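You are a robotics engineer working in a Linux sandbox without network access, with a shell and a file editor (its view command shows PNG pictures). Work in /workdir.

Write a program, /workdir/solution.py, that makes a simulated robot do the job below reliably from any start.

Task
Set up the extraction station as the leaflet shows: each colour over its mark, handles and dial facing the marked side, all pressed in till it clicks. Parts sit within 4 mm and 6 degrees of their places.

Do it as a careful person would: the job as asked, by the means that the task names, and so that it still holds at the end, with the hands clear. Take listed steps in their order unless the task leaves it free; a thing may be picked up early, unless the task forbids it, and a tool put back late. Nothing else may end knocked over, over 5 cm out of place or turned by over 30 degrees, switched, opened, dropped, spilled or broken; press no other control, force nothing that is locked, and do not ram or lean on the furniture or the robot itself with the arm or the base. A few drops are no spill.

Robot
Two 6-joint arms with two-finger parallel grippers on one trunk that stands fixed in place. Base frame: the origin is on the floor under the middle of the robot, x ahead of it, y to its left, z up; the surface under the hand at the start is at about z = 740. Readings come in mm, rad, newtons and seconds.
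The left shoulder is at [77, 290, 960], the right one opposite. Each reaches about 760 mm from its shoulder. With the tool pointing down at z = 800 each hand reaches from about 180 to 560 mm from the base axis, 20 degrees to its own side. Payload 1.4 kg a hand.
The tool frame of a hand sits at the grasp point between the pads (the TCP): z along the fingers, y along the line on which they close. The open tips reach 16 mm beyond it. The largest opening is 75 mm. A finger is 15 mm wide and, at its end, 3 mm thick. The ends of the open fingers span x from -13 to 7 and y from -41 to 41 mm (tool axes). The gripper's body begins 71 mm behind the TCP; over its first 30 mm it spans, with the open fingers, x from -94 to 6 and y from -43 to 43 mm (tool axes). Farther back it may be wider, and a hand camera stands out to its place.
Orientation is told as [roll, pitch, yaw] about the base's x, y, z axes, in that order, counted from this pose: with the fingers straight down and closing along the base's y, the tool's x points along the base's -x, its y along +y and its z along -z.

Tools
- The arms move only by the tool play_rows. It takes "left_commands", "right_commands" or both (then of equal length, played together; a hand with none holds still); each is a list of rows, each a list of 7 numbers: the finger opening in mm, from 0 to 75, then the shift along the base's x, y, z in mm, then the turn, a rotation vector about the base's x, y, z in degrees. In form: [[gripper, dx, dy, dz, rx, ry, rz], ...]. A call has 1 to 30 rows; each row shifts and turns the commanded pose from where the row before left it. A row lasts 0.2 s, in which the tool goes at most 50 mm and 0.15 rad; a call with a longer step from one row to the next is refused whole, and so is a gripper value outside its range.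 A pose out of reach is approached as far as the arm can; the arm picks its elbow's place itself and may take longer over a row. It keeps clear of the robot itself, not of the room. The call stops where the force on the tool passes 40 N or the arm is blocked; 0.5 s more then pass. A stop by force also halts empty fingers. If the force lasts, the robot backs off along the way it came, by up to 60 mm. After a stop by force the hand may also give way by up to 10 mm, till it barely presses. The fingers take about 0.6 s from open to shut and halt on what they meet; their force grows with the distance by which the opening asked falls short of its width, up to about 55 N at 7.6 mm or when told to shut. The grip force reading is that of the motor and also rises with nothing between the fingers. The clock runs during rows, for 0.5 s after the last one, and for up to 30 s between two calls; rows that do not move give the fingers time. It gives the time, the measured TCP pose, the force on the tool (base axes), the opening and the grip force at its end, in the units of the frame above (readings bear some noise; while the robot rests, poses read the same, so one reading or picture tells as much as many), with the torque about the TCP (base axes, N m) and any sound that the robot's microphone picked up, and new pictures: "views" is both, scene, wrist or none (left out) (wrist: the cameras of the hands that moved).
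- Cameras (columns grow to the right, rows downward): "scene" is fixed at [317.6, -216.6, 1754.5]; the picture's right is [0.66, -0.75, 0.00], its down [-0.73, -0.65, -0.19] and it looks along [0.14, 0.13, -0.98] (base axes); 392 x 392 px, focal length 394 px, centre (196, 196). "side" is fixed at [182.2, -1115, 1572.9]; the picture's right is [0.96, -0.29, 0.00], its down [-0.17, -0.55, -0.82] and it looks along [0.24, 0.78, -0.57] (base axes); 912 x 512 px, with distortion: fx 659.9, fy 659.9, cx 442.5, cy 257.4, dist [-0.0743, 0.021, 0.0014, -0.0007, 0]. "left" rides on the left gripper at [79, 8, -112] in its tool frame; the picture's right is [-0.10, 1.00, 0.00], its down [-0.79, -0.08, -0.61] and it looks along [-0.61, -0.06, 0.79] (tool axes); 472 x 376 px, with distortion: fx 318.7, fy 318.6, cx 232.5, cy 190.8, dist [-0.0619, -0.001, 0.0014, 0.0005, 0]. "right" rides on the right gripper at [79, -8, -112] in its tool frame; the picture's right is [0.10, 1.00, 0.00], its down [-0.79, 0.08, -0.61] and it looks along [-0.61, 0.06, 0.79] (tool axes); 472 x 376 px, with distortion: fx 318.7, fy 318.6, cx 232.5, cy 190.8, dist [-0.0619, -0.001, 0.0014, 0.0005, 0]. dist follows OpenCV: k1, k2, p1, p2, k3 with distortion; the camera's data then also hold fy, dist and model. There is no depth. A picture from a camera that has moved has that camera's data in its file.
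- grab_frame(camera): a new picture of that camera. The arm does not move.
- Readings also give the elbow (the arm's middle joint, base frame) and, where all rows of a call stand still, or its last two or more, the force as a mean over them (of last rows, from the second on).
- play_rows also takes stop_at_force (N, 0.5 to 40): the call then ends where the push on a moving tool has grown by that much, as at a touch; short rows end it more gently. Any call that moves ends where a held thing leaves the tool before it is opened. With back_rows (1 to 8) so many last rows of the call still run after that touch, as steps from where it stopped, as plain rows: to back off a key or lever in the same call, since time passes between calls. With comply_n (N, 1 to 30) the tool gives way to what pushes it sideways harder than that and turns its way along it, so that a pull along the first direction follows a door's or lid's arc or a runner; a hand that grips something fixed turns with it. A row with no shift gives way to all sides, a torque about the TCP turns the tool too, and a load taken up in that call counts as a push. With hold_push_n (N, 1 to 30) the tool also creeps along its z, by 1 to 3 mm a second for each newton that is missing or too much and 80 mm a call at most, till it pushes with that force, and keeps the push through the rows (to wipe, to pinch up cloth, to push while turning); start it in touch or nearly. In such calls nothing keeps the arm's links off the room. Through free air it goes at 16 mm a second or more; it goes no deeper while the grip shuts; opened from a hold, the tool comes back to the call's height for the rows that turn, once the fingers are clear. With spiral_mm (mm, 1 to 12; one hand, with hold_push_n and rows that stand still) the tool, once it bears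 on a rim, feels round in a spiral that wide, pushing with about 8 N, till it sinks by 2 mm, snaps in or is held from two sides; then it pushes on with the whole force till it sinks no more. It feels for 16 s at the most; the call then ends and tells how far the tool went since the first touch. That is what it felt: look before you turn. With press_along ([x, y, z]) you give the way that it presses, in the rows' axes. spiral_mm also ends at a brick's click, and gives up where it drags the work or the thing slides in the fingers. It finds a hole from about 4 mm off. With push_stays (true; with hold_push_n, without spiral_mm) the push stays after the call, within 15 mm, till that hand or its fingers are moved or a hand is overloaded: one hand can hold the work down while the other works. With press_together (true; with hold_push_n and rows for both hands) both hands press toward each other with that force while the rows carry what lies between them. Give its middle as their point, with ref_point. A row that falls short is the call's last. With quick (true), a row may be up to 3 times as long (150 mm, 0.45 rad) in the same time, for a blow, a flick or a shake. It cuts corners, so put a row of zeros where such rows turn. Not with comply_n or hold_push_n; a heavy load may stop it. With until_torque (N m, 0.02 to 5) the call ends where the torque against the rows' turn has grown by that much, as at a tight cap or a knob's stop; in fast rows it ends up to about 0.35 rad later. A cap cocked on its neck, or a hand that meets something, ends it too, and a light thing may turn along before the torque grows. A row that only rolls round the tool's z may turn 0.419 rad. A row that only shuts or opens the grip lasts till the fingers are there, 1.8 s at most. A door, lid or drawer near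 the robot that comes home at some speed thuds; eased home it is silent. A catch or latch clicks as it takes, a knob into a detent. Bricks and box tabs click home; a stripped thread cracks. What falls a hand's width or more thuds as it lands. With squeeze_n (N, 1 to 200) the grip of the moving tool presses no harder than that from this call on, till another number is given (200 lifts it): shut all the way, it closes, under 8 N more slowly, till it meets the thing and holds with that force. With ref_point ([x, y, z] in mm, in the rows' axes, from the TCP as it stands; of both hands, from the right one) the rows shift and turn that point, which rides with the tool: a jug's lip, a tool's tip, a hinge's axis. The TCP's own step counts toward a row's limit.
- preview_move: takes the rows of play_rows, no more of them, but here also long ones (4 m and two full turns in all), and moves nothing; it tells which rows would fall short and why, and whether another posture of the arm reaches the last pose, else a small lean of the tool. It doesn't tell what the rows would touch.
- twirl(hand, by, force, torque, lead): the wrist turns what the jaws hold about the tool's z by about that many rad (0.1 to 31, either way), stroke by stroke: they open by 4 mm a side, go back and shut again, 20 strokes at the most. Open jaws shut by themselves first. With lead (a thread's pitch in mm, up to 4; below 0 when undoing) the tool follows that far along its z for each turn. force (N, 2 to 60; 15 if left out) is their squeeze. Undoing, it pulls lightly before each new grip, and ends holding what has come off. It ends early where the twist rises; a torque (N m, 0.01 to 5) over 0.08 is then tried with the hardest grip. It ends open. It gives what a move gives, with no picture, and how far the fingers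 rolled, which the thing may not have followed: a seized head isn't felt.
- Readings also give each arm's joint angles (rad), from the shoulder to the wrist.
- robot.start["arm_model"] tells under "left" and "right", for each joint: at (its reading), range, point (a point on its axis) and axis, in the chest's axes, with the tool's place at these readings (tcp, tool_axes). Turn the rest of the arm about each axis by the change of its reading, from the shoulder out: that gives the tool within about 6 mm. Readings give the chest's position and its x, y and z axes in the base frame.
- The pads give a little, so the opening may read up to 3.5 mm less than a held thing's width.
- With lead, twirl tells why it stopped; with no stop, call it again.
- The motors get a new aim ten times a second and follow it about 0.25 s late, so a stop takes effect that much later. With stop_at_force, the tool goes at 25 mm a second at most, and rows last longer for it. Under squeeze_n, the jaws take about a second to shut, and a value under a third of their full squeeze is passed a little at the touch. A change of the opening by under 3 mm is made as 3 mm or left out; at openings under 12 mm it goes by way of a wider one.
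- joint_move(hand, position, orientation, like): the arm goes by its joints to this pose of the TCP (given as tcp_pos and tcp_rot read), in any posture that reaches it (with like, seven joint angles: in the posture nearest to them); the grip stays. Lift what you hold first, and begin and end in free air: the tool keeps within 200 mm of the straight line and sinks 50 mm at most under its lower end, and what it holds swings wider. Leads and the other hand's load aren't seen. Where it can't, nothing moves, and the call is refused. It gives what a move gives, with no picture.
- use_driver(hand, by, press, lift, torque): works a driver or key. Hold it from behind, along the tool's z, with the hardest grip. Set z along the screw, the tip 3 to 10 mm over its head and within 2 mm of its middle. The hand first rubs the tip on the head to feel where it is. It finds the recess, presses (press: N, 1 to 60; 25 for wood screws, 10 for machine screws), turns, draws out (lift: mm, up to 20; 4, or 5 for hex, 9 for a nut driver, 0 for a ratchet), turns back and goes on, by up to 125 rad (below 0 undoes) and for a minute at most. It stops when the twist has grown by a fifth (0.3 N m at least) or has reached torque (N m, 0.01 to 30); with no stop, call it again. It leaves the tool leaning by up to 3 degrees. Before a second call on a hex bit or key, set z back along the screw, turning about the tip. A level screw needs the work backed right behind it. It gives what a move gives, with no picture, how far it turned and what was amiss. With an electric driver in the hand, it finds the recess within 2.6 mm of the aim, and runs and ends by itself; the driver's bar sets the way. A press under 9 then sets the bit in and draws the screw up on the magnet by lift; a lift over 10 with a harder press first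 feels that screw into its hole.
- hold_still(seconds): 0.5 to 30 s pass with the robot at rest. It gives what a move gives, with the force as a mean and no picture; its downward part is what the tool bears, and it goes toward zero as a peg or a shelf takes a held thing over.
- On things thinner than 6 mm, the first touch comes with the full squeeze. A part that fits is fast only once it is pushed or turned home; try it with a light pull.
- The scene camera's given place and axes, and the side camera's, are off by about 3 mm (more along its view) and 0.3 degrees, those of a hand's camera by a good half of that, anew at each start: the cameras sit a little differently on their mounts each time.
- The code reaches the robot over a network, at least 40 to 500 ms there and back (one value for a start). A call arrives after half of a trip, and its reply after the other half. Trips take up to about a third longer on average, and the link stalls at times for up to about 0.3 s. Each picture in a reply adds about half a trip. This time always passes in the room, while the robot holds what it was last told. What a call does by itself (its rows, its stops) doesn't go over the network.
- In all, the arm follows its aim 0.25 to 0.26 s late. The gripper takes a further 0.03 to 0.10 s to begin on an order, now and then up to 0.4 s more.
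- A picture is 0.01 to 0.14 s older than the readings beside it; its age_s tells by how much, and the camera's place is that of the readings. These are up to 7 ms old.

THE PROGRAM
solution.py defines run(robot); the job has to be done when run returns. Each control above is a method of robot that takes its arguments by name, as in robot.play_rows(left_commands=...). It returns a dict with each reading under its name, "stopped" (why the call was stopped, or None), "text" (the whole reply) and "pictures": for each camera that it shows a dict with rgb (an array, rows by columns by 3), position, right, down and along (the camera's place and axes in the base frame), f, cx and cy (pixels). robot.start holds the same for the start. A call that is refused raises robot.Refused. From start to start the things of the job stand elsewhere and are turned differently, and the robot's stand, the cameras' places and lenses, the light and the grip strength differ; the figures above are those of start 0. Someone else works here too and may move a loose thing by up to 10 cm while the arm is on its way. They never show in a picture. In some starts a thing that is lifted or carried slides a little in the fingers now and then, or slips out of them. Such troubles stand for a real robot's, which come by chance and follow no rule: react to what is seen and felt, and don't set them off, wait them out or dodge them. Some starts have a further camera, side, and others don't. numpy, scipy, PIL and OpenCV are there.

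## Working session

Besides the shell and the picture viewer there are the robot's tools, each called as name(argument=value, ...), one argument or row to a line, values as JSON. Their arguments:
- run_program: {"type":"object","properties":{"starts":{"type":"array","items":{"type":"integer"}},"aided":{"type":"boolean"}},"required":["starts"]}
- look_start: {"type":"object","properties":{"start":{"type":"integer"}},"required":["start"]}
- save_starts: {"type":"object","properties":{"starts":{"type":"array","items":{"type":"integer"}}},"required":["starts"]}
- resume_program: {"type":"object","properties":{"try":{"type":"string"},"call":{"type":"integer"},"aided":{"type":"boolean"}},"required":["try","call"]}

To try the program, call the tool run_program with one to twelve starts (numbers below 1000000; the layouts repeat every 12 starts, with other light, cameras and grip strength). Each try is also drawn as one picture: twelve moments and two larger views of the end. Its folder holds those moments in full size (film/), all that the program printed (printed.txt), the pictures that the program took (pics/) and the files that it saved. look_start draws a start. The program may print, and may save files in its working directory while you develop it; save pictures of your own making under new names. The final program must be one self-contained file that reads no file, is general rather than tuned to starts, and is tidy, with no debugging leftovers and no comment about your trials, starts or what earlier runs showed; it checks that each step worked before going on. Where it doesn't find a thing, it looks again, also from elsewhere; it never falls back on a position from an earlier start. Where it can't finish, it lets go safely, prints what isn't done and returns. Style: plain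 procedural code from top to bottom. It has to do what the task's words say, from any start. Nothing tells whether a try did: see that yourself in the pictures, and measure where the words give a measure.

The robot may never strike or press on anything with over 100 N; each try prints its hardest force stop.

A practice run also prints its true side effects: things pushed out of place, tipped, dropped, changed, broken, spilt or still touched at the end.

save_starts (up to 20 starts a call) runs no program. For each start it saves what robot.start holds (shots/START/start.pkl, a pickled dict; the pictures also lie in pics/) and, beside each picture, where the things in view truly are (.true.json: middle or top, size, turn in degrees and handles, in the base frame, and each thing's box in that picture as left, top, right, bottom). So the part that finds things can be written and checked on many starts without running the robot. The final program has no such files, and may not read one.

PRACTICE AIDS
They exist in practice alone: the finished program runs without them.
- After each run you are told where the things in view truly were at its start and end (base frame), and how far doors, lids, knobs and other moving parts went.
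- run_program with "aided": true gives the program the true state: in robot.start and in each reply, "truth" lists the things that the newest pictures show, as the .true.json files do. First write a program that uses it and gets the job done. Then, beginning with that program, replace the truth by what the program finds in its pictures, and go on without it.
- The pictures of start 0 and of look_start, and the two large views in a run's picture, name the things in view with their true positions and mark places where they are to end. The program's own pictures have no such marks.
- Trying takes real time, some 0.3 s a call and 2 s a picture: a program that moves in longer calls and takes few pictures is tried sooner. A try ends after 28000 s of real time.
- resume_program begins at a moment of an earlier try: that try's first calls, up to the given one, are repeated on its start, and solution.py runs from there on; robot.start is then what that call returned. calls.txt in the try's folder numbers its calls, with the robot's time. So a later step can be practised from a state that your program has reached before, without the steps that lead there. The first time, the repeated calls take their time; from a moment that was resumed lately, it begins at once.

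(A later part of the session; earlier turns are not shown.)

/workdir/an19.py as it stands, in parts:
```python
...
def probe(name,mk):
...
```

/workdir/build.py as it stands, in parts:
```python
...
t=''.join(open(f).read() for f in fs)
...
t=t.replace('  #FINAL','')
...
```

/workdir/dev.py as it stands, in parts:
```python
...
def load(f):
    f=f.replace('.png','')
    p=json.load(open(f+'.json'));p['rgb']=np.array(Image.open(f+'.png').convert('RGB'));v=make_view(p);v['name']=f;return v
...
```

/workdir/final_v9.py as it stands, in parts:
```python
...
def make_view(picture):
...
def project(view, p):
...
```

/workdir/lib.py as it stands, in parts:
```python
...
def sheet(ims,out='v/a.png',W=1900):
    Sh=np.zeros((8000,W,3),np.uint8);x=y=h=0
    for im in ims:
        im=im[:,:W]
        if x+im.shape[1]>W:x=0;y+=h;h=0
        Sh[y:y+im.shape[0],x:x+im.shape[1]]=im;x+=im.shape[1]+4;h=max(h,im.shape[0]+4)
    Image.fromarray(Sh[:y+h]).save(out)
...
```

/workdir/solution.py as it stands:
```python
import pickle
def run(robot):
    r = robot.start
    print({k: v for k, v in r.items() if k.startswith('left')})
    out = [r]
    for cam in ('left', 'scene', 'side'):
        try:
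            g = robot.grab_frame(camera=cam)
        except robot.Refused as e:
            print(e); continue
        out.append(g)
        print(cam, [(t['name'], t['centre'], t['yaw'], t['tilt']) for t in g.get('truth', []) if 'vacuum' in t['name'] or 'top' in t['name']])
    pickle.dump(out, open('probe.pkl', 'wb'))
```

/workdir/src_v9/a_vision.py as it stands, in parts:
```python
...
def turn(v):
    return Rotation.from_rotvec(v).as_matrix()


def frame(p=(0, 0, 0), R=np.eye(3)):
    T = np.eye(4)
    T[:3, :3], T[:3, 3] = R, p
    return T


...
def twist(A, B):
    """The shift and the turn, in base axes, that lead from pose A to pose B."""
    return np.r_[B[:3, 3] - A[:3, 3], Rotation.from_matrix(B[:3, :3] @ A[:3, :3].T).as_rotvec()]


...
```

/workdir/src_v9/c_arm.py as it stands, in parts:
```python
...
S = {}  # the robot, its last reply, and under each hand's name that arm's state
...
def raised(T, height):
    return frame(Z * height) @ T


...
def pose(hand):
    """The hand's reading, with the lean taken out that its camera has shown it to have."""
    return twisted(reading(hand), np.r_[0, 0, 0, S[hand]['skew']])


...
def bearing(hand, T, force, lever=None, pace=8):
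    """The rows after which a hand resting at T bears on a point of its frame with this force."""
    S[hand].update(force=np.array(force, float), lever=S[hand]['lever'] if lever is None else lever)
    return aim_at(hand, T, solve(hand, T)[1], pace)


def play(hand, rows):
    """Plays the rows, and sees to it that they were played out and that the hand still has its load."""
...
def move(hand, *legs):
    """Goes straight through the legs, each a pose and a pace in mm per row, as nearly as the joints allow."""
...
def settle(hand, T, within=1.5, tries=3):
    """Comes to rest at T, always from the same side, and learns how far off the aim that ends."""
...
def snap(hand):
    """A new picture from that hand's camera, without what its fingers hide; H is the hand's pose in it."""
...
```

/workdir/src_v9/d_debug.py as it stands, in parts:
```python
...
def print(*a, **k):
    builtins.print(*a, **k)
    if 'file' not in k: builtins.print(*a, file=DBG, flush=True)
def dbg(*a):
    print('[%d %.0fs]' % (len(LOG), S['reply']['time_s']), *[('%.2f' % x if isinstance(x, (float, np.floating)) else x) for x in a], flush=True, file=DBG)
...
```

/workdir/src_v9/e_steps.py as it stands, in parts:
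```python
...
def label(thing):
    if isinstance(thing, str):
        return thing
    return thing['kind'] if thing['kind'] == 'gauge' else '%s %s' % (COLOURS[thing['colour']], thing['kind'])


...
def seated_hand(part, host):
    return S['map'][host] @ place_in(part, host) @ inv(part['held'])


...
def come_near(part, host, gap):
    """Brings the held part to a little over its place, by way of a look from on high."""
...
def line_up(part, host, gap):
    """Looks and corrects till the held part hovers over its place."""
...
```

resume_program(
  try="034_start76",
  call=316,
  aided=true,
)

```text
start 76: the program ran to its end; ended at 540 s after 3 calls; force stops 0; side effects: sp gauge is still touched; picture: runs/036_start76/film.png
truly, at the start (base frame, mm): vacuum tank middle [538.0, -139.0, 786.0], turned -92.0 degrees; collecting rack middle [374.0, -381.0, 780.0], turned -122.0 degrees; tank top middle [583.0, -374.0, 758.0], turned -78.0 degrees; red fraction tube middle [560.0, 89.0, 789.0], turned -82.0 degrees; yellow fraction tube middle [566.0, 45.0, 789.0], turned -82.0 degrees; blue fraction tube middle [554.0, 132.0, 789.0], turned -82.0 degrees; vacuum gauge middle [603.0, 95.0, 788.0], turned -82.0 degrees; red stopcock middle [474.0, 33.0, 775.0], turned -82.0 degrees; red sorbent cartridge middle [522.0, 39.0, 777.0], turned -82.0 degrees; yellow stopcock middle [462.0, 120.0, 775.0], turned -82.0 degrees; yellow sorbent cartridge middle [516.0, 83.0, 777.0], turned -82.0 degrees; blue stopcock middle [468.0, 77.0, 775.0], turned -82.0 degrees; blue sorbent cartridge middle [510.0, 127.0, 777.0], turned -82.0 degrees; knurled ring nut middle [440.0, 219.0, 765.0], turned -90.0 degrees; stator middle [430.0, 297.0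, 751.0], turned -90.0 degrees; cartridge stand middle [538.0, 86.0, 753.0], turned -82.0 degrees
truly, at the end (base frame, mm): vacuum tank middle [390.0, -121.0, 786.0], turned -161.0 degrees; collecting rack middle [397.0, -119.0, 786.0], turned -161.0 degrees; tank top middle [398.0, -119.0, 838.0], turned -161.0 degrees; yellow fraction tube middle [397.0, -119.0, 787.0], turned -161.0 degrees; blue fraction tube middle [351.0, -134.0, 787.0], turned -161.0 degrees; vacuum gauge middle [292.0, -156.0, 819.0], turned -160.0 degrees; red stopcock middle [442.0, -99.0, 867.0], turned -162.0 degrees; red sorbent cartridge middle [444.0, -104.0, 909.0], turned -159.0 degrees; yellow stopcock middle [397.0, -115.0, 867.0], turned -161.0 degrees; yellow sorbent cartridge middle [398.0, -119.0, 909.0], turned -161.0 degrees; blue stopcock middle [351.0, -130.0, 867.0], turned -160.0 degrees; blue sorbent cartridge middle [353.0, -135.0, 909.0], turned -163.0 degrees; cartridge stand middle [538.0, 90.0, 753.0], turned -84.0 degrees; knurled ring nut middle [440.0, 219.0, 765.0], turned -90.0 degrees
{'left_tcp_pos': [283.0, -162.8, 851.7], 'left_tcp_rot': [0.005, -0.73, -1.194], 'left_ft_force': [-1.7, 1.6, 5.6], 'left_wrist_torque': [0.31, 0.12, 0.06], 'left_width': 38.2, 'left_grip_force': 57.5, 'left_joint angles': [1.112, 0.581, 0.0, 1.728, 0.103, 1.522, -0.061], 'left_elbow': [133.0, 152.0, 1181.0], "left joints allow a turn about the tool's z of": [1.92, -2.094]}
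left [('vacuum tank', [390.0, -121.0, 786.0], -161.0, 0), ('tank top', [398.0, -119.0, 838.0], -161.0, 0), ('vacuum gauge', [292.0, -156.0, 820.0], -160.0, 0), ('red stopcock', [442.0, -99.0, 867.0], -162.0, 0), ('yellow stopcock', [397.0, -115.0, 867.0], -161.0, 0), ('blue stopcock', [351.0, -130.0, 867.0], -160.0, 0)]
scene [('vacuum tank', [390.0, -121.0, 786.0], -161.0, 0), ('tank top', [398.0, -119.0, 838.0], -161.0, 0), ('vacuum gauge', [292.0, -156.0, 820.0], -160.0, 0), ('red stopcock', [442.0, -99.0, 867.0], -162.0, 0), ('yellow stopcock', [397.0, -115.0, 867.0], -161.0, 0), ('blue stopcock', [351.0, -130.0, 867.0], -160.0, 0)]
side [('vacuum tank', [390.0, -121.0, 786.0], -161.0, 0), ('tank top', [398.0, -119.0, 838.0], -161.0, 0), ('vacuum gauge', [292.0, -156.0, 819.0], -160.0, 0), ('red stopcock', [442.0, -99.0, 867.0], -162.0, 0), ('yellow stopcock', [397.0, -115.0, 867.0], -161.0, 0), ('blue stopcock', [351.0, -130.0, 867.0], -160.0, 0)]
```

```bash
cd /workdir; cp final_v9.py solution.py; cat > an32.py <<'EOF'
from lib import *
o=pickle.load(open('runs/036_start76/probe.pkl','rb'))
ims=[]
p=o[1]['pictures']['left'];im=p['rgb'][::-1,::-1][140:376,120:340];ims.append(cv2.resize(np.ascontiguousarray(im),None,fx=4.5,fy=4.5,interpolation=cv2.INTER_CUBIC))
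p=o[3]['pictures']['side'];v=make_view(p);u=project(v,np.array([300,-152,830.])).astype(int);print(u)
im=p['rgb'][u[1]-45:u[1]+45,u[0]-40:u[0]+40];ims.append(cv2.resize(im,None,fx=11,fy=11,interpolation=cv2.INTER_CUBIC))
sheet(ims)
print([t for t in o[1]['truth'] if 'vacuum' in t['name']])
EOF
OMP_NUM_THREADS=1 python3 an32.py
```

```text
[376 236]
[{'name': 'vacuum tank', 'centre': [390.0, -121.0, 786.0], 'size': [233.0, 84.0, 92.0], 'yaw': -161.0, 'tilt': 0, 'foot_top_z': [740.0, 832.0]}, {'name': 'vacuum gauge', 'centre': [292.0, -156.0, 820.0], 'size': [40.0, 16.0, 61.0], 'yaw': -160.0, 'tilt': 0, 'foot_top_z': [789.0, 850.0]}]
```

View /workdir/v/a.png

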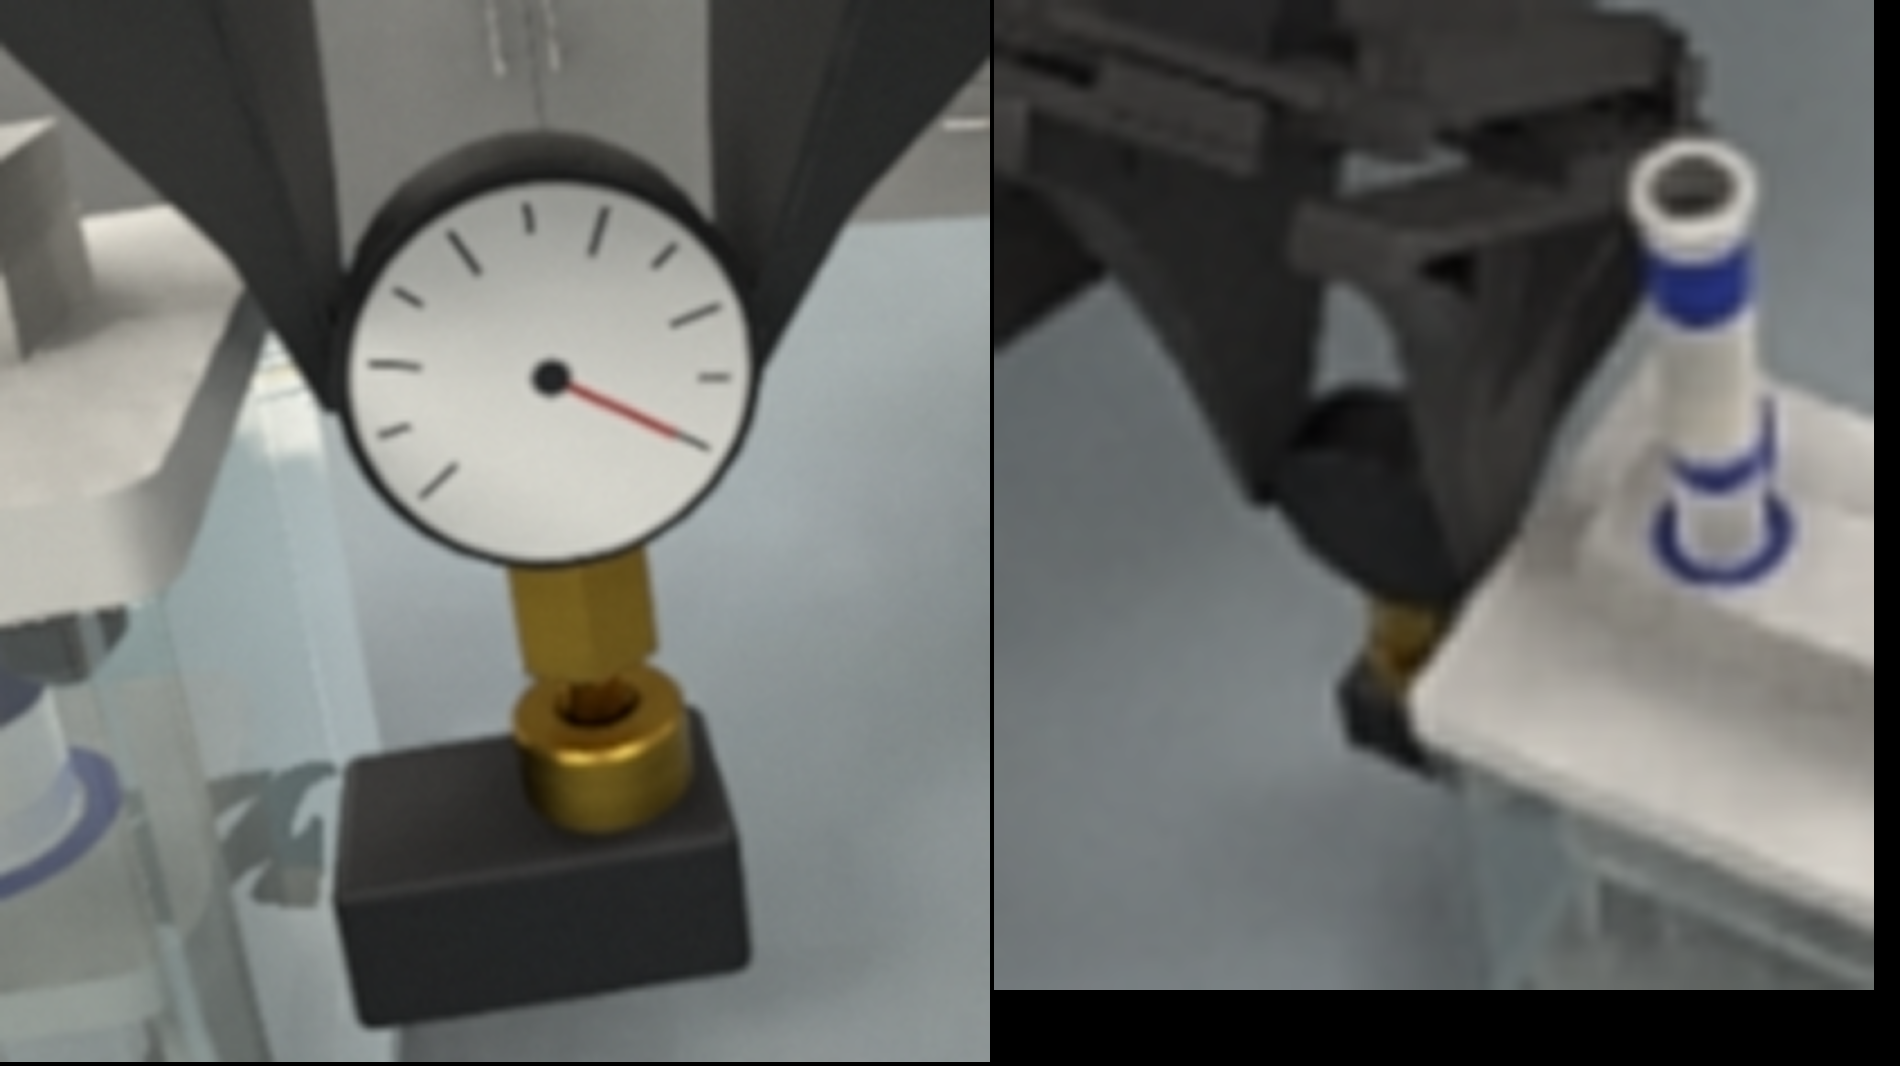

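```bash
cd /workdir; cat > solution.py <<'EOF'
def run(robot):
    for k in range(10):
        r = robot.play_rows(left_commands=[[0, 0, 0, -2, 0, 0, 0], [0] * 7])
        g = robot.grab_frame(camera='left')
        print(k, r['left_tcp_pos'], r['left_tcp_rot'], r['left_ft_force'], 'snap' in r['text'], [(t['centre'], t['yaw'], t['tilt']) for t in g.get('truth', []) if 'gauge' in t['name'] or 'top' == t['name'][-3:]])
EOF
cat > an33.py <<'EOF'
import glob,re,sys,collections
seat=dict(stopcock=867,cartridge=909,gauge=814)
for kind in seat:
  rows=[]
  for d in sorted(sum([glob.glob('runs/%s_start*'%r) for r in sys.argv[1:]],[])):
    lines=open(d+'/dbg.txt').read().split('\n');part=None
    for j,l in enumerate(lines):
        m=re.match(r'\[(\d+) .*grip (\w+ (stopcock|cartridge|tube)|gauge)',l)
        if m: part=m.group(2)
        m=re.match(r'\[(\d+) .*entry (\d+) \[([^\]]*)\] \[\(\[([^\]]*)\], ([-.\d]+), (\d+)',l)
        if m and part and kind in part:
            off=[float(x) for x in m.group(3).split()];z=float(m.group(4).split(',')[2])-seat[kind]
            nx=[x for x in lines[j+1:j+16] if 'MISSED' in x or 'snap' in x]
            pushed='MISSED' not in lines[j+1]
            rows.append((z,off[2],pushed,bool(nx) and 'snap' in nx[0]))
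  print(kind)
  for z in sorted({r[0] for r in rows}):
    q=[r for r in rows if r[0]==z];o=sorted(r[1] for r in q)
    print('  true proud',z,'n',len(q),'read %.1f %.1f %.1f'%(o[0],o[len(o)//2],o[-1]),'pushed',sum(r[2] for r in q),'snapped',sum(r[3] for r in q))
EOF
python3 an33.py 029 030 031 035
```

```text
stopcock
  true proud 1.0 n 70 read -1.2 0.7 1.8 pushed 70 snapped 70
  true proud 2.0 n 21 read 0.3 1.6 2.7 pushed 21 snapped 21
  true proud 3.0 n 9 read 0.9 2.3 3.0 pushed 9 snapped 9
  true proud 4.0 n 9 read 1.8 2.9 4.1 pushed 9 snapped 9
  true proud 5.0 n 1 read 4.7 4.7 4.7 pushed 1 snapped 1
  true proud 6.0 n 12 read 5.2 6.2 7.9 pushed 0 snapped 0
  true proud 7.0 n 15 read 4.9 6.1 7.6 pushed 1 snapped 1
  true proud 8.0 n 11 read 5.5 6.4 7.0 pushed 0 snapped 0
cartridge
  true proud 6.0 n 55 read 4.9 6.0 7.6 pushed 54 snapped 54
  true proud 7.0 n 57 read 5.5 6.8 8.1 pushed 55 snapped 55
  true proud 8.0 n 5 read 7.0 7.6 8.6 pushed 2 snapped 2
gauge
  true proud 1.0 n 33 read 0.2 1.8 2.7 pushed 33 snapped 33
  true proud 2.0 n 2 read 3.0 3.5 3.5 pushed 2 snapped 2
  true proud 3.0 n 1 read 3.4 3.4 3.4 pushed 1 snapped 1
  true proud 5.0 n 5 read 4.8 5.8 5.9 pushed 1 snapped 1
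  true proud 6.0 n 10 read 5.5 6.5 7.5 pushed 0 snapped 0
  true proud 7.0 n 2 read 7.1 8.7 8.7 pushed 0 snapped 0
  true proud 8.0 n 8 read 7.0 7.8 8.4 pushed 0 snapped 0
  true proud 21.0 n 1 read 21.1 21.1 21.1 pushed 0 snapped 0
  true proud 22.0 n 2 read 21.4 21.6 21.6 pushed 0 snapped 0
```

resume_program(
  try="034_start76",
  call=316,
  aided=true,
)

```text
start 76: the program ran to its end; ended at 554 s after 20 calls; force stops 0; side effects: sp gauge is still touched; sp gauge does not stay where it was left; picture: runs/037_start76/film.png
truly, at the start (base frame, mm): vacuum tank middle [538.0, -139.0, 786.0], turned -92.0 degrees; collecting rack middle [374.0, -381.0, 780.0], turned -122.0 degrees; tank top middle [583.0, -374.0, 758.0], turned -78.0 degrees; red fraction tube middle [560.0, 89.0, 789.0], turned -82.0 degrees; yellow fraction tube middle [566.0, 45.0, 789.0], turned -82.0 degrees; blue fraction tube middle [554.0, 132.0, 789.0], turned -82.0 degrees; vacuum gauge middle [603.0, 95.0, 788.0], turned -82.0 degrees; red stopcock middle [474.0, 33.0, 775.0], turned -82.0 degrees; red sorbent cartridge middle [522.0, 39.0, 777.0], turned -82.0 degrees; yellow stopcock middle [462.0, 120.0, 775.0], turned -82.0 degrees; yellow sorbent cartridge middle [516.0, 83.0, 777.0], turned -82.0 degrees; blue stopcock middle [468.0, 77.0, 775.0], turned -82.0 degrees; blue sorbent cartridge middle [510.0, 127.0, 777.0], turned -82.0 degrees; knurled ring nut middle [440.0, 219.0, 765.0], turned -90.0 degrees; stator middle [430.0, 297.0, 751.0], turned -90.0 degrees; cartridge stand middle [538.0, 86.0, 753.0], turned -82.0 degrees
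truly, at the end (base frame, mm): vacuum tank middle [390.0, -121.0, 786.0], turned -161.0 degrees; collecting rack middle [397.0, -119.0, 786.0], turned -161.0 degrees; tank top middle [398.0, -119.0, 838.0], turned -161.0 degrees; yellow fraction tube middle [398.0, -119.0, 787.0], turned -161.0 degrees; blue fraction tube middle [351.0, -135.0, 787.0], turned -161.0 degrees; vacuum gauge middle [294.0, -158.0, 819.0], turned -160.0 degrees; red stopcock middle [442.0, -99.0, 867.0], turned -162.0 degrees; red sorbent cartridge middle [444.0, -103.0, 909.0], turned -159.0 degrees; yellow stopcock middle [397.0, -115.0, 867.0], turned -161.0 degrees; yellow sorbent cartridge middle [398.0, -119.0, 909.0], turned -161.0 degrees; blue stopcock middle [351.0, -130.0, 867.0], turned -160.0 degrees; blue sorbent cartridge middle [353.0, -135.0, 909.0], turned -163.0 degrees; cartridge stand middle [538.0, 90.0, 753.0], turned -84.0 degrees; knurled ring nut middle [440.0, 219.0, 765.0], turned -90.0 degrees
0 [283.0, -162.8, 851.6] [0.005, -0.73, -1.194] [-1.9, 2.0, 6.5] False [([398.0, -119.0, 838.0], -161.0, 0), ([292.0, -156.0, 819.0], -160.0, 0)]
1 [283.0, -162.8, 851.5] [0.005, -0.73, -1.194] [-1.2, 3.0, 7.8] False [([398.0, -119.0, 838.0], -161.0, 0), ([292.0, -156.0, 819.0], -160.0, 0)]
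2 [283.1, -162.9, 851.3] [0.005, -0.731, -1.194] [-2.0, 2.5, 8.0] False [([398.0, -119.0, 838.0], -161.0, 0), ([292.0, -156.0, 819.0], -160.0, 0)]
3 [283.0, -163.0, 850.7] [0.005, -0.731, -1.197] [-4.4, 7.1, 7.7] False [([398.0, -119.0, 838.0], -161.0, 0), ([292.0, -156.0, 819.0], -161.0, 1)]
4 [283.1, -163.2, 850.5] [0.005, -0.733, -1.197] [-3.9, 6.9, 8.1] False [([398.0, -119.0, 838.0], -161.0, 0), ([292.0, -156.0, 819.0], -161.0, 1)]
5 [283.6, -164.0, 850.5] [0.005, -0.736, -1.197] [-4.4, 6.7, 8.0] False [([398.0, -119.0, 838.0], -161.0, 0), ([293.0, -157.0, 819.0], -161.0, 2)]
6 [284.2, -165.7, 850.3] [0.007, -0.743, -1.199] [-3.9, 6.2, 9.7] False [([398.0, -119.0, 838.0], -161.0, 0), ([293.0, -158.0, 819.0], -160.0, 5)]
7 [284.4, -165.9, 850.1] [0.007, -0.743, -1.199] [-4.5, 7.4, 11.3] False [([398.0, -119.0, 838.0], -161.0, 0), ([293.0, -158.0, 819.0], -160.0, 6)]
8 [284.5, -166.1, 850.0] [0.007, -0.745, -1.199] [-3.5, 5.0, 11.2] False [([398.0, -119.0, 838.0], -161.0, 0), ([294.0, -158.0, 819.0], -160.0, 6)]
9 [285.0, -166.4, 849.7] [0.007, -0.745, -1.199] [-5.0, 8.0, 12.0] False [([398.0, -119.0, 838.0], -161.0, 0), ([294.0, -158.0, 819.0], -160.0, 6)]
```

```bash
cd /workdir; grep "=====" runs/035_start76/dbg.txt; cat > src/x_feel.py <<'EOF'


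def feel(entry, host, r, way):
    R = S['map'][host][:3, :3]
    ways = dict(cross=[Y, -Y, 0 * Y, X, -X, 0 * X], star=[X, -X, Y, -Y, 0 * X], x=[X, -X, X, 0 * X], y=[Y, -Y, Y, 0 * X])[way]
    move('left', *[(frame(r * R @ e) @ entry, 1.5) for e in ways])


def insert(part, host):
    gap = part['depth'] + 7
    S['left']['side'] = -1 if host == 'tank' else 1
    come_near(part, host, gap)
    R = S['map'][host][:3, :3]
    n = 0
    for way, r in EXPERIMENT:
        for k in range(6):
            line_up(part, host, gap)
            d = 1.3 * turn(k * np.pi / 3 * Z) @ X
            goal = frame(R @ d) @ seated_hand(part, host)
            entry, S['snapped'] = raised(goal, gap - 15), False
            settle('left', raised(goal, gap - 4), 1.2)
            move('left', (entry, 4))
            off = twist(entry, pose('left'))
            snap('left')
            a = S['robot'].grab_frame(camera='left')
            t0 = [(t['centre'], t['tilt']) for t in a['truth'] if t['name'].endswith(label(part))]
            t1 = None
            if off[2] > 4.5:
                feel(entry, host, r, way)
                a = S['robot'].grab_frame(camera='left')
                t1 = [(t['centre'], t['tilt']) for t in a['truth'] if t['name'].endswith(label(part))]
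            dbg('EXP', way, r, d[:2], 'off', off[2], t0, '->', twist(entry, pose('left'))[2], t1)
            play('left', bearing('left', pose('left'), 0 * Z))
            move('left', (raised(goal, gap + 3), 6))
    raise SystemExit


EXPERIMENT = [('cross', 1.5), ('star', 2.5), ('x', 2.5), ('y', 2)]
_go = run
def run(robot):
    try: _go(robot)
    except SystemExit: pass
EOF
python3 build.py e_steps.py,x_feel.py runs/035_start76/state_red_cartridge.pkl
```

```text
[35 90s] ===== rack calls so far 50
[54 133s] ===== blue_tube calls so far 76
[71 171s] ===== yellow_tube calls so far 99
[86 206s] ===== red_tube calls so far 119
[109 268s] ===== top calls so far 152
[125 307s] ===== blue_stopcock calls so far 175
[154 367s] ===== yellow_stopcock calls so far 216
[186 439s] ===== red_stopcock calls so far 259
[202 477s] ===== blue_cartridge calls so far 281
[221 520s] ===== yellow_cartridge calls so far 307
[238 565s] ===== red_cartridge calls so far 330
[260 634s] ===== gauge calls so far 360
1516 lines
```

resume_program(
  try="035_start76",
  call=330,
  aided=true,
)

```text
start 76: the program ran to its end; ended at 954 s after 234 calls; force stops 0; side effects: sp gauge is still touched; picture: runs/038_start76/film.png
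truly, at the start (base frame, mm): vacuum tank middle [538.0, -139.0, 786.0], turned -92.0 degrees; collecting rack middle [374.0, -381.0, 780.0], turned -122.0 degrees; tank top middle [583.0, -374.0, 758.0], turned -78.0 degrees; red fraction tube middle [560.0, 89.0, 789.0], turned -82.0 degrees; yellow fraction tube middle [566.0, 45.0, 789.0], turned -82.0 degrees; blue fraction tube middle [554.0, 132.0, 789.0], turned -82.0 degrees; vacuum gauge middle [603.0, 95.0, 788.0], turned -82.0 degrees; red stopcock middle [474.0, 33.0, 775.0], turned -82.0 degrees; red sorbent cartridge middle [522.0, 39.0, 777.0], turned -82.0 degrees; yellow stopcock middle [462.0, 120.0, 775.0], turned -82.0 degrees; yellow sorbent cartridge middle [516.0, 83.0, 777.0], turned -82.0 degrees; blue stopcock middle [468.0, 77.0, 775.0], turned -82.0 degrees; blue sorbent cartridge middle [510.0, 127.0, 777.0], turned -82.0 degrees; knurled ring nut middle [440.0, 219.0, 765.0], turned -90.0 degrees; stator middle [430.0, 297.0, 751.0], turned -90.0 degrees; cartridge stand middle [538.0, 86.0, 753.0], turned -82.0 degrees
truly, at the end (base frame, mm): vacuum tank middle [391.0, -124.0, 786.0], turned -161.0 degrees; collecting rack middle [398.0, -122.0, 786.0], turned -161.0 degrees; tank top middle [400.0, -122.0, 838.0], turned -161.0 degrees; red fraction tube middle [443.0, -107.0, 787.0], turned -161.0 degrees; yellow fraction tube middle [398.0, -122.0, 787.0], turned -161.0 degrees; blue fraction tube middle [352.0, -138.0, 787.0], turned -161.0 degrees; vacuum gauge middle [294.0, -161.0, 831.0], turned -160.0 degrees; red stopcock middle [444.0, -102.0, 867.0], turned -161.0 degrees; red sorbent cartridge middle [445.0, -107.0, 909.0], turned -159.0 degrees; yellow stopcock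 middle [398.0, -118.0, 867.0], turned -159.0 degrees; yellow sorbent cartridge middle [400.0, -122.0, 909.0], turned -160.0 degrees; blue stopcock middle [353.0, -133.0, 867.0], turned -161.0 degrees; blue sorbent cartridge middle [355.0, -138.0, 909.0], turned -160.0 degrees; cartridge stand middle [538.0, 91.0, 753.0], turned -84.0 degrees; knurled ring nut middle [440.0, 219.0, 765.0], turned -90.0 degrees
```

```bash
cd /workdir; grep -E "EXP|Trouble" runs/038_start76/dbg.txt | cut -c1-200;  grep -E "follow" runs/038_start76/dbg.txt | cut -c1-60 | head -40 | paste - -
```

```text
[13 608s] EXP cross 1.50 [1.3 0. ] off 5.64 [([292.0, -158.0, 815.0], 0)] -> 2.64 [([292.0, -158.0, 815.0], 1)]
[19 622s] EXP cross 1.50 [0.7 1.1] off 6.49 [([293.0, -160.0, 821.0], 1)] -> 6.99 [([293.0, -160.0, 821.0], 1)]
[24 633s] EXP cross 1.50 [-0.6  1.1] off 7.21 [([297.0, -163.0, 822.0], 1)] -> 6.61 [([299.0, -166.0, 820.0], 1)]
[29 644s] EXP cross 1.50 [-1.3  0. ] off 5.59 [([293.0, -159.0, 820.0], 1)] -> 6.09 [([293.0, -159.0, 820.0], 1)]
[34 660s] EXP cross 1.50 [-0.7 -1.1] off 4.60 [([293.0, -158.0, 819.0], 1)] -> 5.30 [([293.0, -158.0, 819.0], 1)]
[39 670s] EXP cross 1.50 [ 0.7 -1.1] off 1.86 [([292.0, -157.0, 816.0], 1)] -> 1.86 None
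[44 686s] EXP star 2.50 [1.3 0. ] off 7.55 [([292.0, -165.0, 822.0], 1)] -> 4.95 [([291.0, -168.0, 818.0], 2)]
[52 718s] EXP star 2.50 [0.7 1.1] off 9.13 [([295.0, -164.0, 822.0], 1)] -> 3.43 [([293.0, -168.0, 815.0], 1)]
[57 734s] EXP star 2.50 [-0.6  1.1] off 6.51 [([294.0, -159.0, 821.0], 0)] -> 6.21 [([293.0, -159.0, 820.0], 1)]
[62 750s] EXP star 2.50 [-1.3  0. ] off 5.17 [([293.0, -159.0, 820.0], 1)] -> 1.27 [([293.0, -158.0, 815.0], 1)]
[67 763s] EXP star 2.50 [-0.7 -1.1] off 0.68 [([292.0, -158.0, 815.0], 1)] -> 0.68 None
[71 774s] EXP star 2.50 [ 0.7 -1.1] off 0.87 [([292.0, -158.0, 815.0], 0)] -> 0.87 None
[76 790s] EXP x 2.50 [1.3 0. ] off 5.89 [([292.0, -159.0, 820.0], 0)] -> 5.19 [([293.0, -159.0, 820.0], 0)]
[82 809s] EXP x 2.50 [0.7 1.1] off 5.23 [([292.0, -159.0, 820.0], 0)] -> 5.03 [([293.0, -159.0, 819.0], 1)]
[88 826s] EXP x 2.50 [-0.6  1.1] off 5.77 [([294.0, -160.0, 820.0], 2)] -> 5.67 [([294.0, -160.0, 820.0], 2)]
[93 838s] EXP x 2.50 [-1.3  0. ] off 6.60 [([295.0, -159.0, 821.0], 1)] -> 6.60 [([295.0, -159.0, 821.0], 1)]
[97 848s] EXP x 2.50 [-0.7 -1.1] off 1.17 [([293.0, -158.0, 815.0], 1)] -> 1.17 None
[102 860s] EXP x 2.50 [ 0.7 -1.1] off 5.10 [([292.0, -159.0, 820.0], 1)] -> 4.60 [([293.0, -159.0, 819.0], 1)]
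[108 878s] EXP y 2 [1.3 0. ] off 6.96 [([294.0, -165.0, 822.0], 1)] -> 8.06 [([294.0, -166.0, 822.0], 2)]
[113 893s] EXP y 2 [0.7 1.1] off 6.98 [([293.0, -166.0, 822.0], 1)] -> 7.88 [([294.0, -168.0, 821.0], 2)]
[118 909s] EXP y 2 [-0.6  1.1] off 7.28 [([295.0, -165.0, 822.0], 2)] -> 6.28 [([297.0, -167.0, 819.0], 2)]
[125 925s] EXP y 2 [-1.3  0. ] off 5.45 [([292.0, -160.0, 820.0], 1)] -> 6.25 [([293.0, -160.0, 820.0], 1)]
[129 936s] EXP y 2 [-0.7 -1.1] off 3.60 [([293.0, -159.0, 819.0], 1)] -> 3.60 None
[134 951s] EXP y 2 [ 0.7 -1.1] off 5.48 [([292.0, -160.0, 820.0], 1)] -> 6.38 [([293.0, -159.0, 820.0], 1)]
[6 583s]    follow [ 0.3 -0.1  0.   0.  -0.4 -0.1] 38.20 [([	[7 587s]    follow [-0.2  0.   0.   0.   0.2  0. ] 38.20 [([
[8 594s]    follow [ 0.2  0.   0.   0.  -0.2 -0. ] 38.20 [([	[15 611s]    follow [ 0.  -0.1  0.  -0.2 -0.   0. ] 38.20 [(
[21 624s]    follow [ 0.1 -0.4  0.  -0.6 -0.1  0. ] 38.20 [(	[26 636s]    follow [-0.  -0.1 -0.  -0.2  0.1 -0. ] 38.20 [(
[31 647s]    follow [ 0.  -0.4  0.  -0.6 -0.   0. ] 38.20 [(	[36 663s]    follow [ 0.2 -0.2  0.  -0.2 -0.2 -0. ] 38.20 [(
[41 672s]    follow [-0.1  0.  -0.   0.   0.2  0.1] 38.20 [(	[46 689s]    follow [ 0.1 -0.1  0.  -0.2 -0.1 -0. ] 38.20 [(
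[47 696s]    follow [ 0.2 -0.1  0.  -0.1 -0.2 -0.1] 38.20 [(	[48 699s]    follow [-0.1  0.1 -0.   0.   0.2  0. ] 38.20 [(
[49 704s]    follow [ 0.1 -0.   0.  -0.  -0.1  0. ] 38.20 [(	[54 720s]    follow [-0.1 -0.1  0.  -0.1  0.1  0. ] 38.20 [(
[59 736s]    follow [ 0.1 -0.7  0.1 -0.9 -0.2  0.1] 38.20 [(	[64 752s]    follow [-0.  -0.3  0.  -0.4  0.1  0.1] 38.20 [(
[69 766s]    follow [ 0.2 -0.  -0.  -0.  -0.2 -0. ] 38.20 [(	[73 777s]    follow [-0.1 -0.1 -0.  -0.1  0.2  0. ] 38.20 [(
[78 793s]    follow [ 0.1 -0.5  0.  -0.7 -0.1  0. ] 38.20 [(	[84 811s]    follow [ 0.1 -0.3  0.  -0.4 -0.1  0.1] 38.20 [(
[90 829s]    follow [ 0.1 -0.9  0.1 -1.1 -0.1 -0.2] 38.20 [(	[95 840s]    follow [-0.  -0.6  0.  -0.8  0.  -0. ] 38.20 [(
[99 851s]    follow [-0.  -0.1 -0.  -0.2  0.   0.1] 38.20 [(	[104 863s]    follow [ 0.1 -0.5 -0.  -0.8 -0.1  0.1] 38.20 [
[110 880s]    follow [ 0.  -0.1 -0.  -0.1 -0.1  0. ] 38.20 [	[115 895s]    follow [ 0.1 -0.  -0.  -0.  -0.1 -0.1] 38.20 [
[120 911s]    follow [ 0.   0.1  0.   0.1 -0.  -0.1] 38.20 [	[127 927s]    follow [ 0.1 -0.4 -0.  -0.6 -0.2 -0.2] 38.20 [
[131 939s]    follow [ 0.  -0.1 -0.  -0.3 -0.  -0.1] 38.20 [	
```

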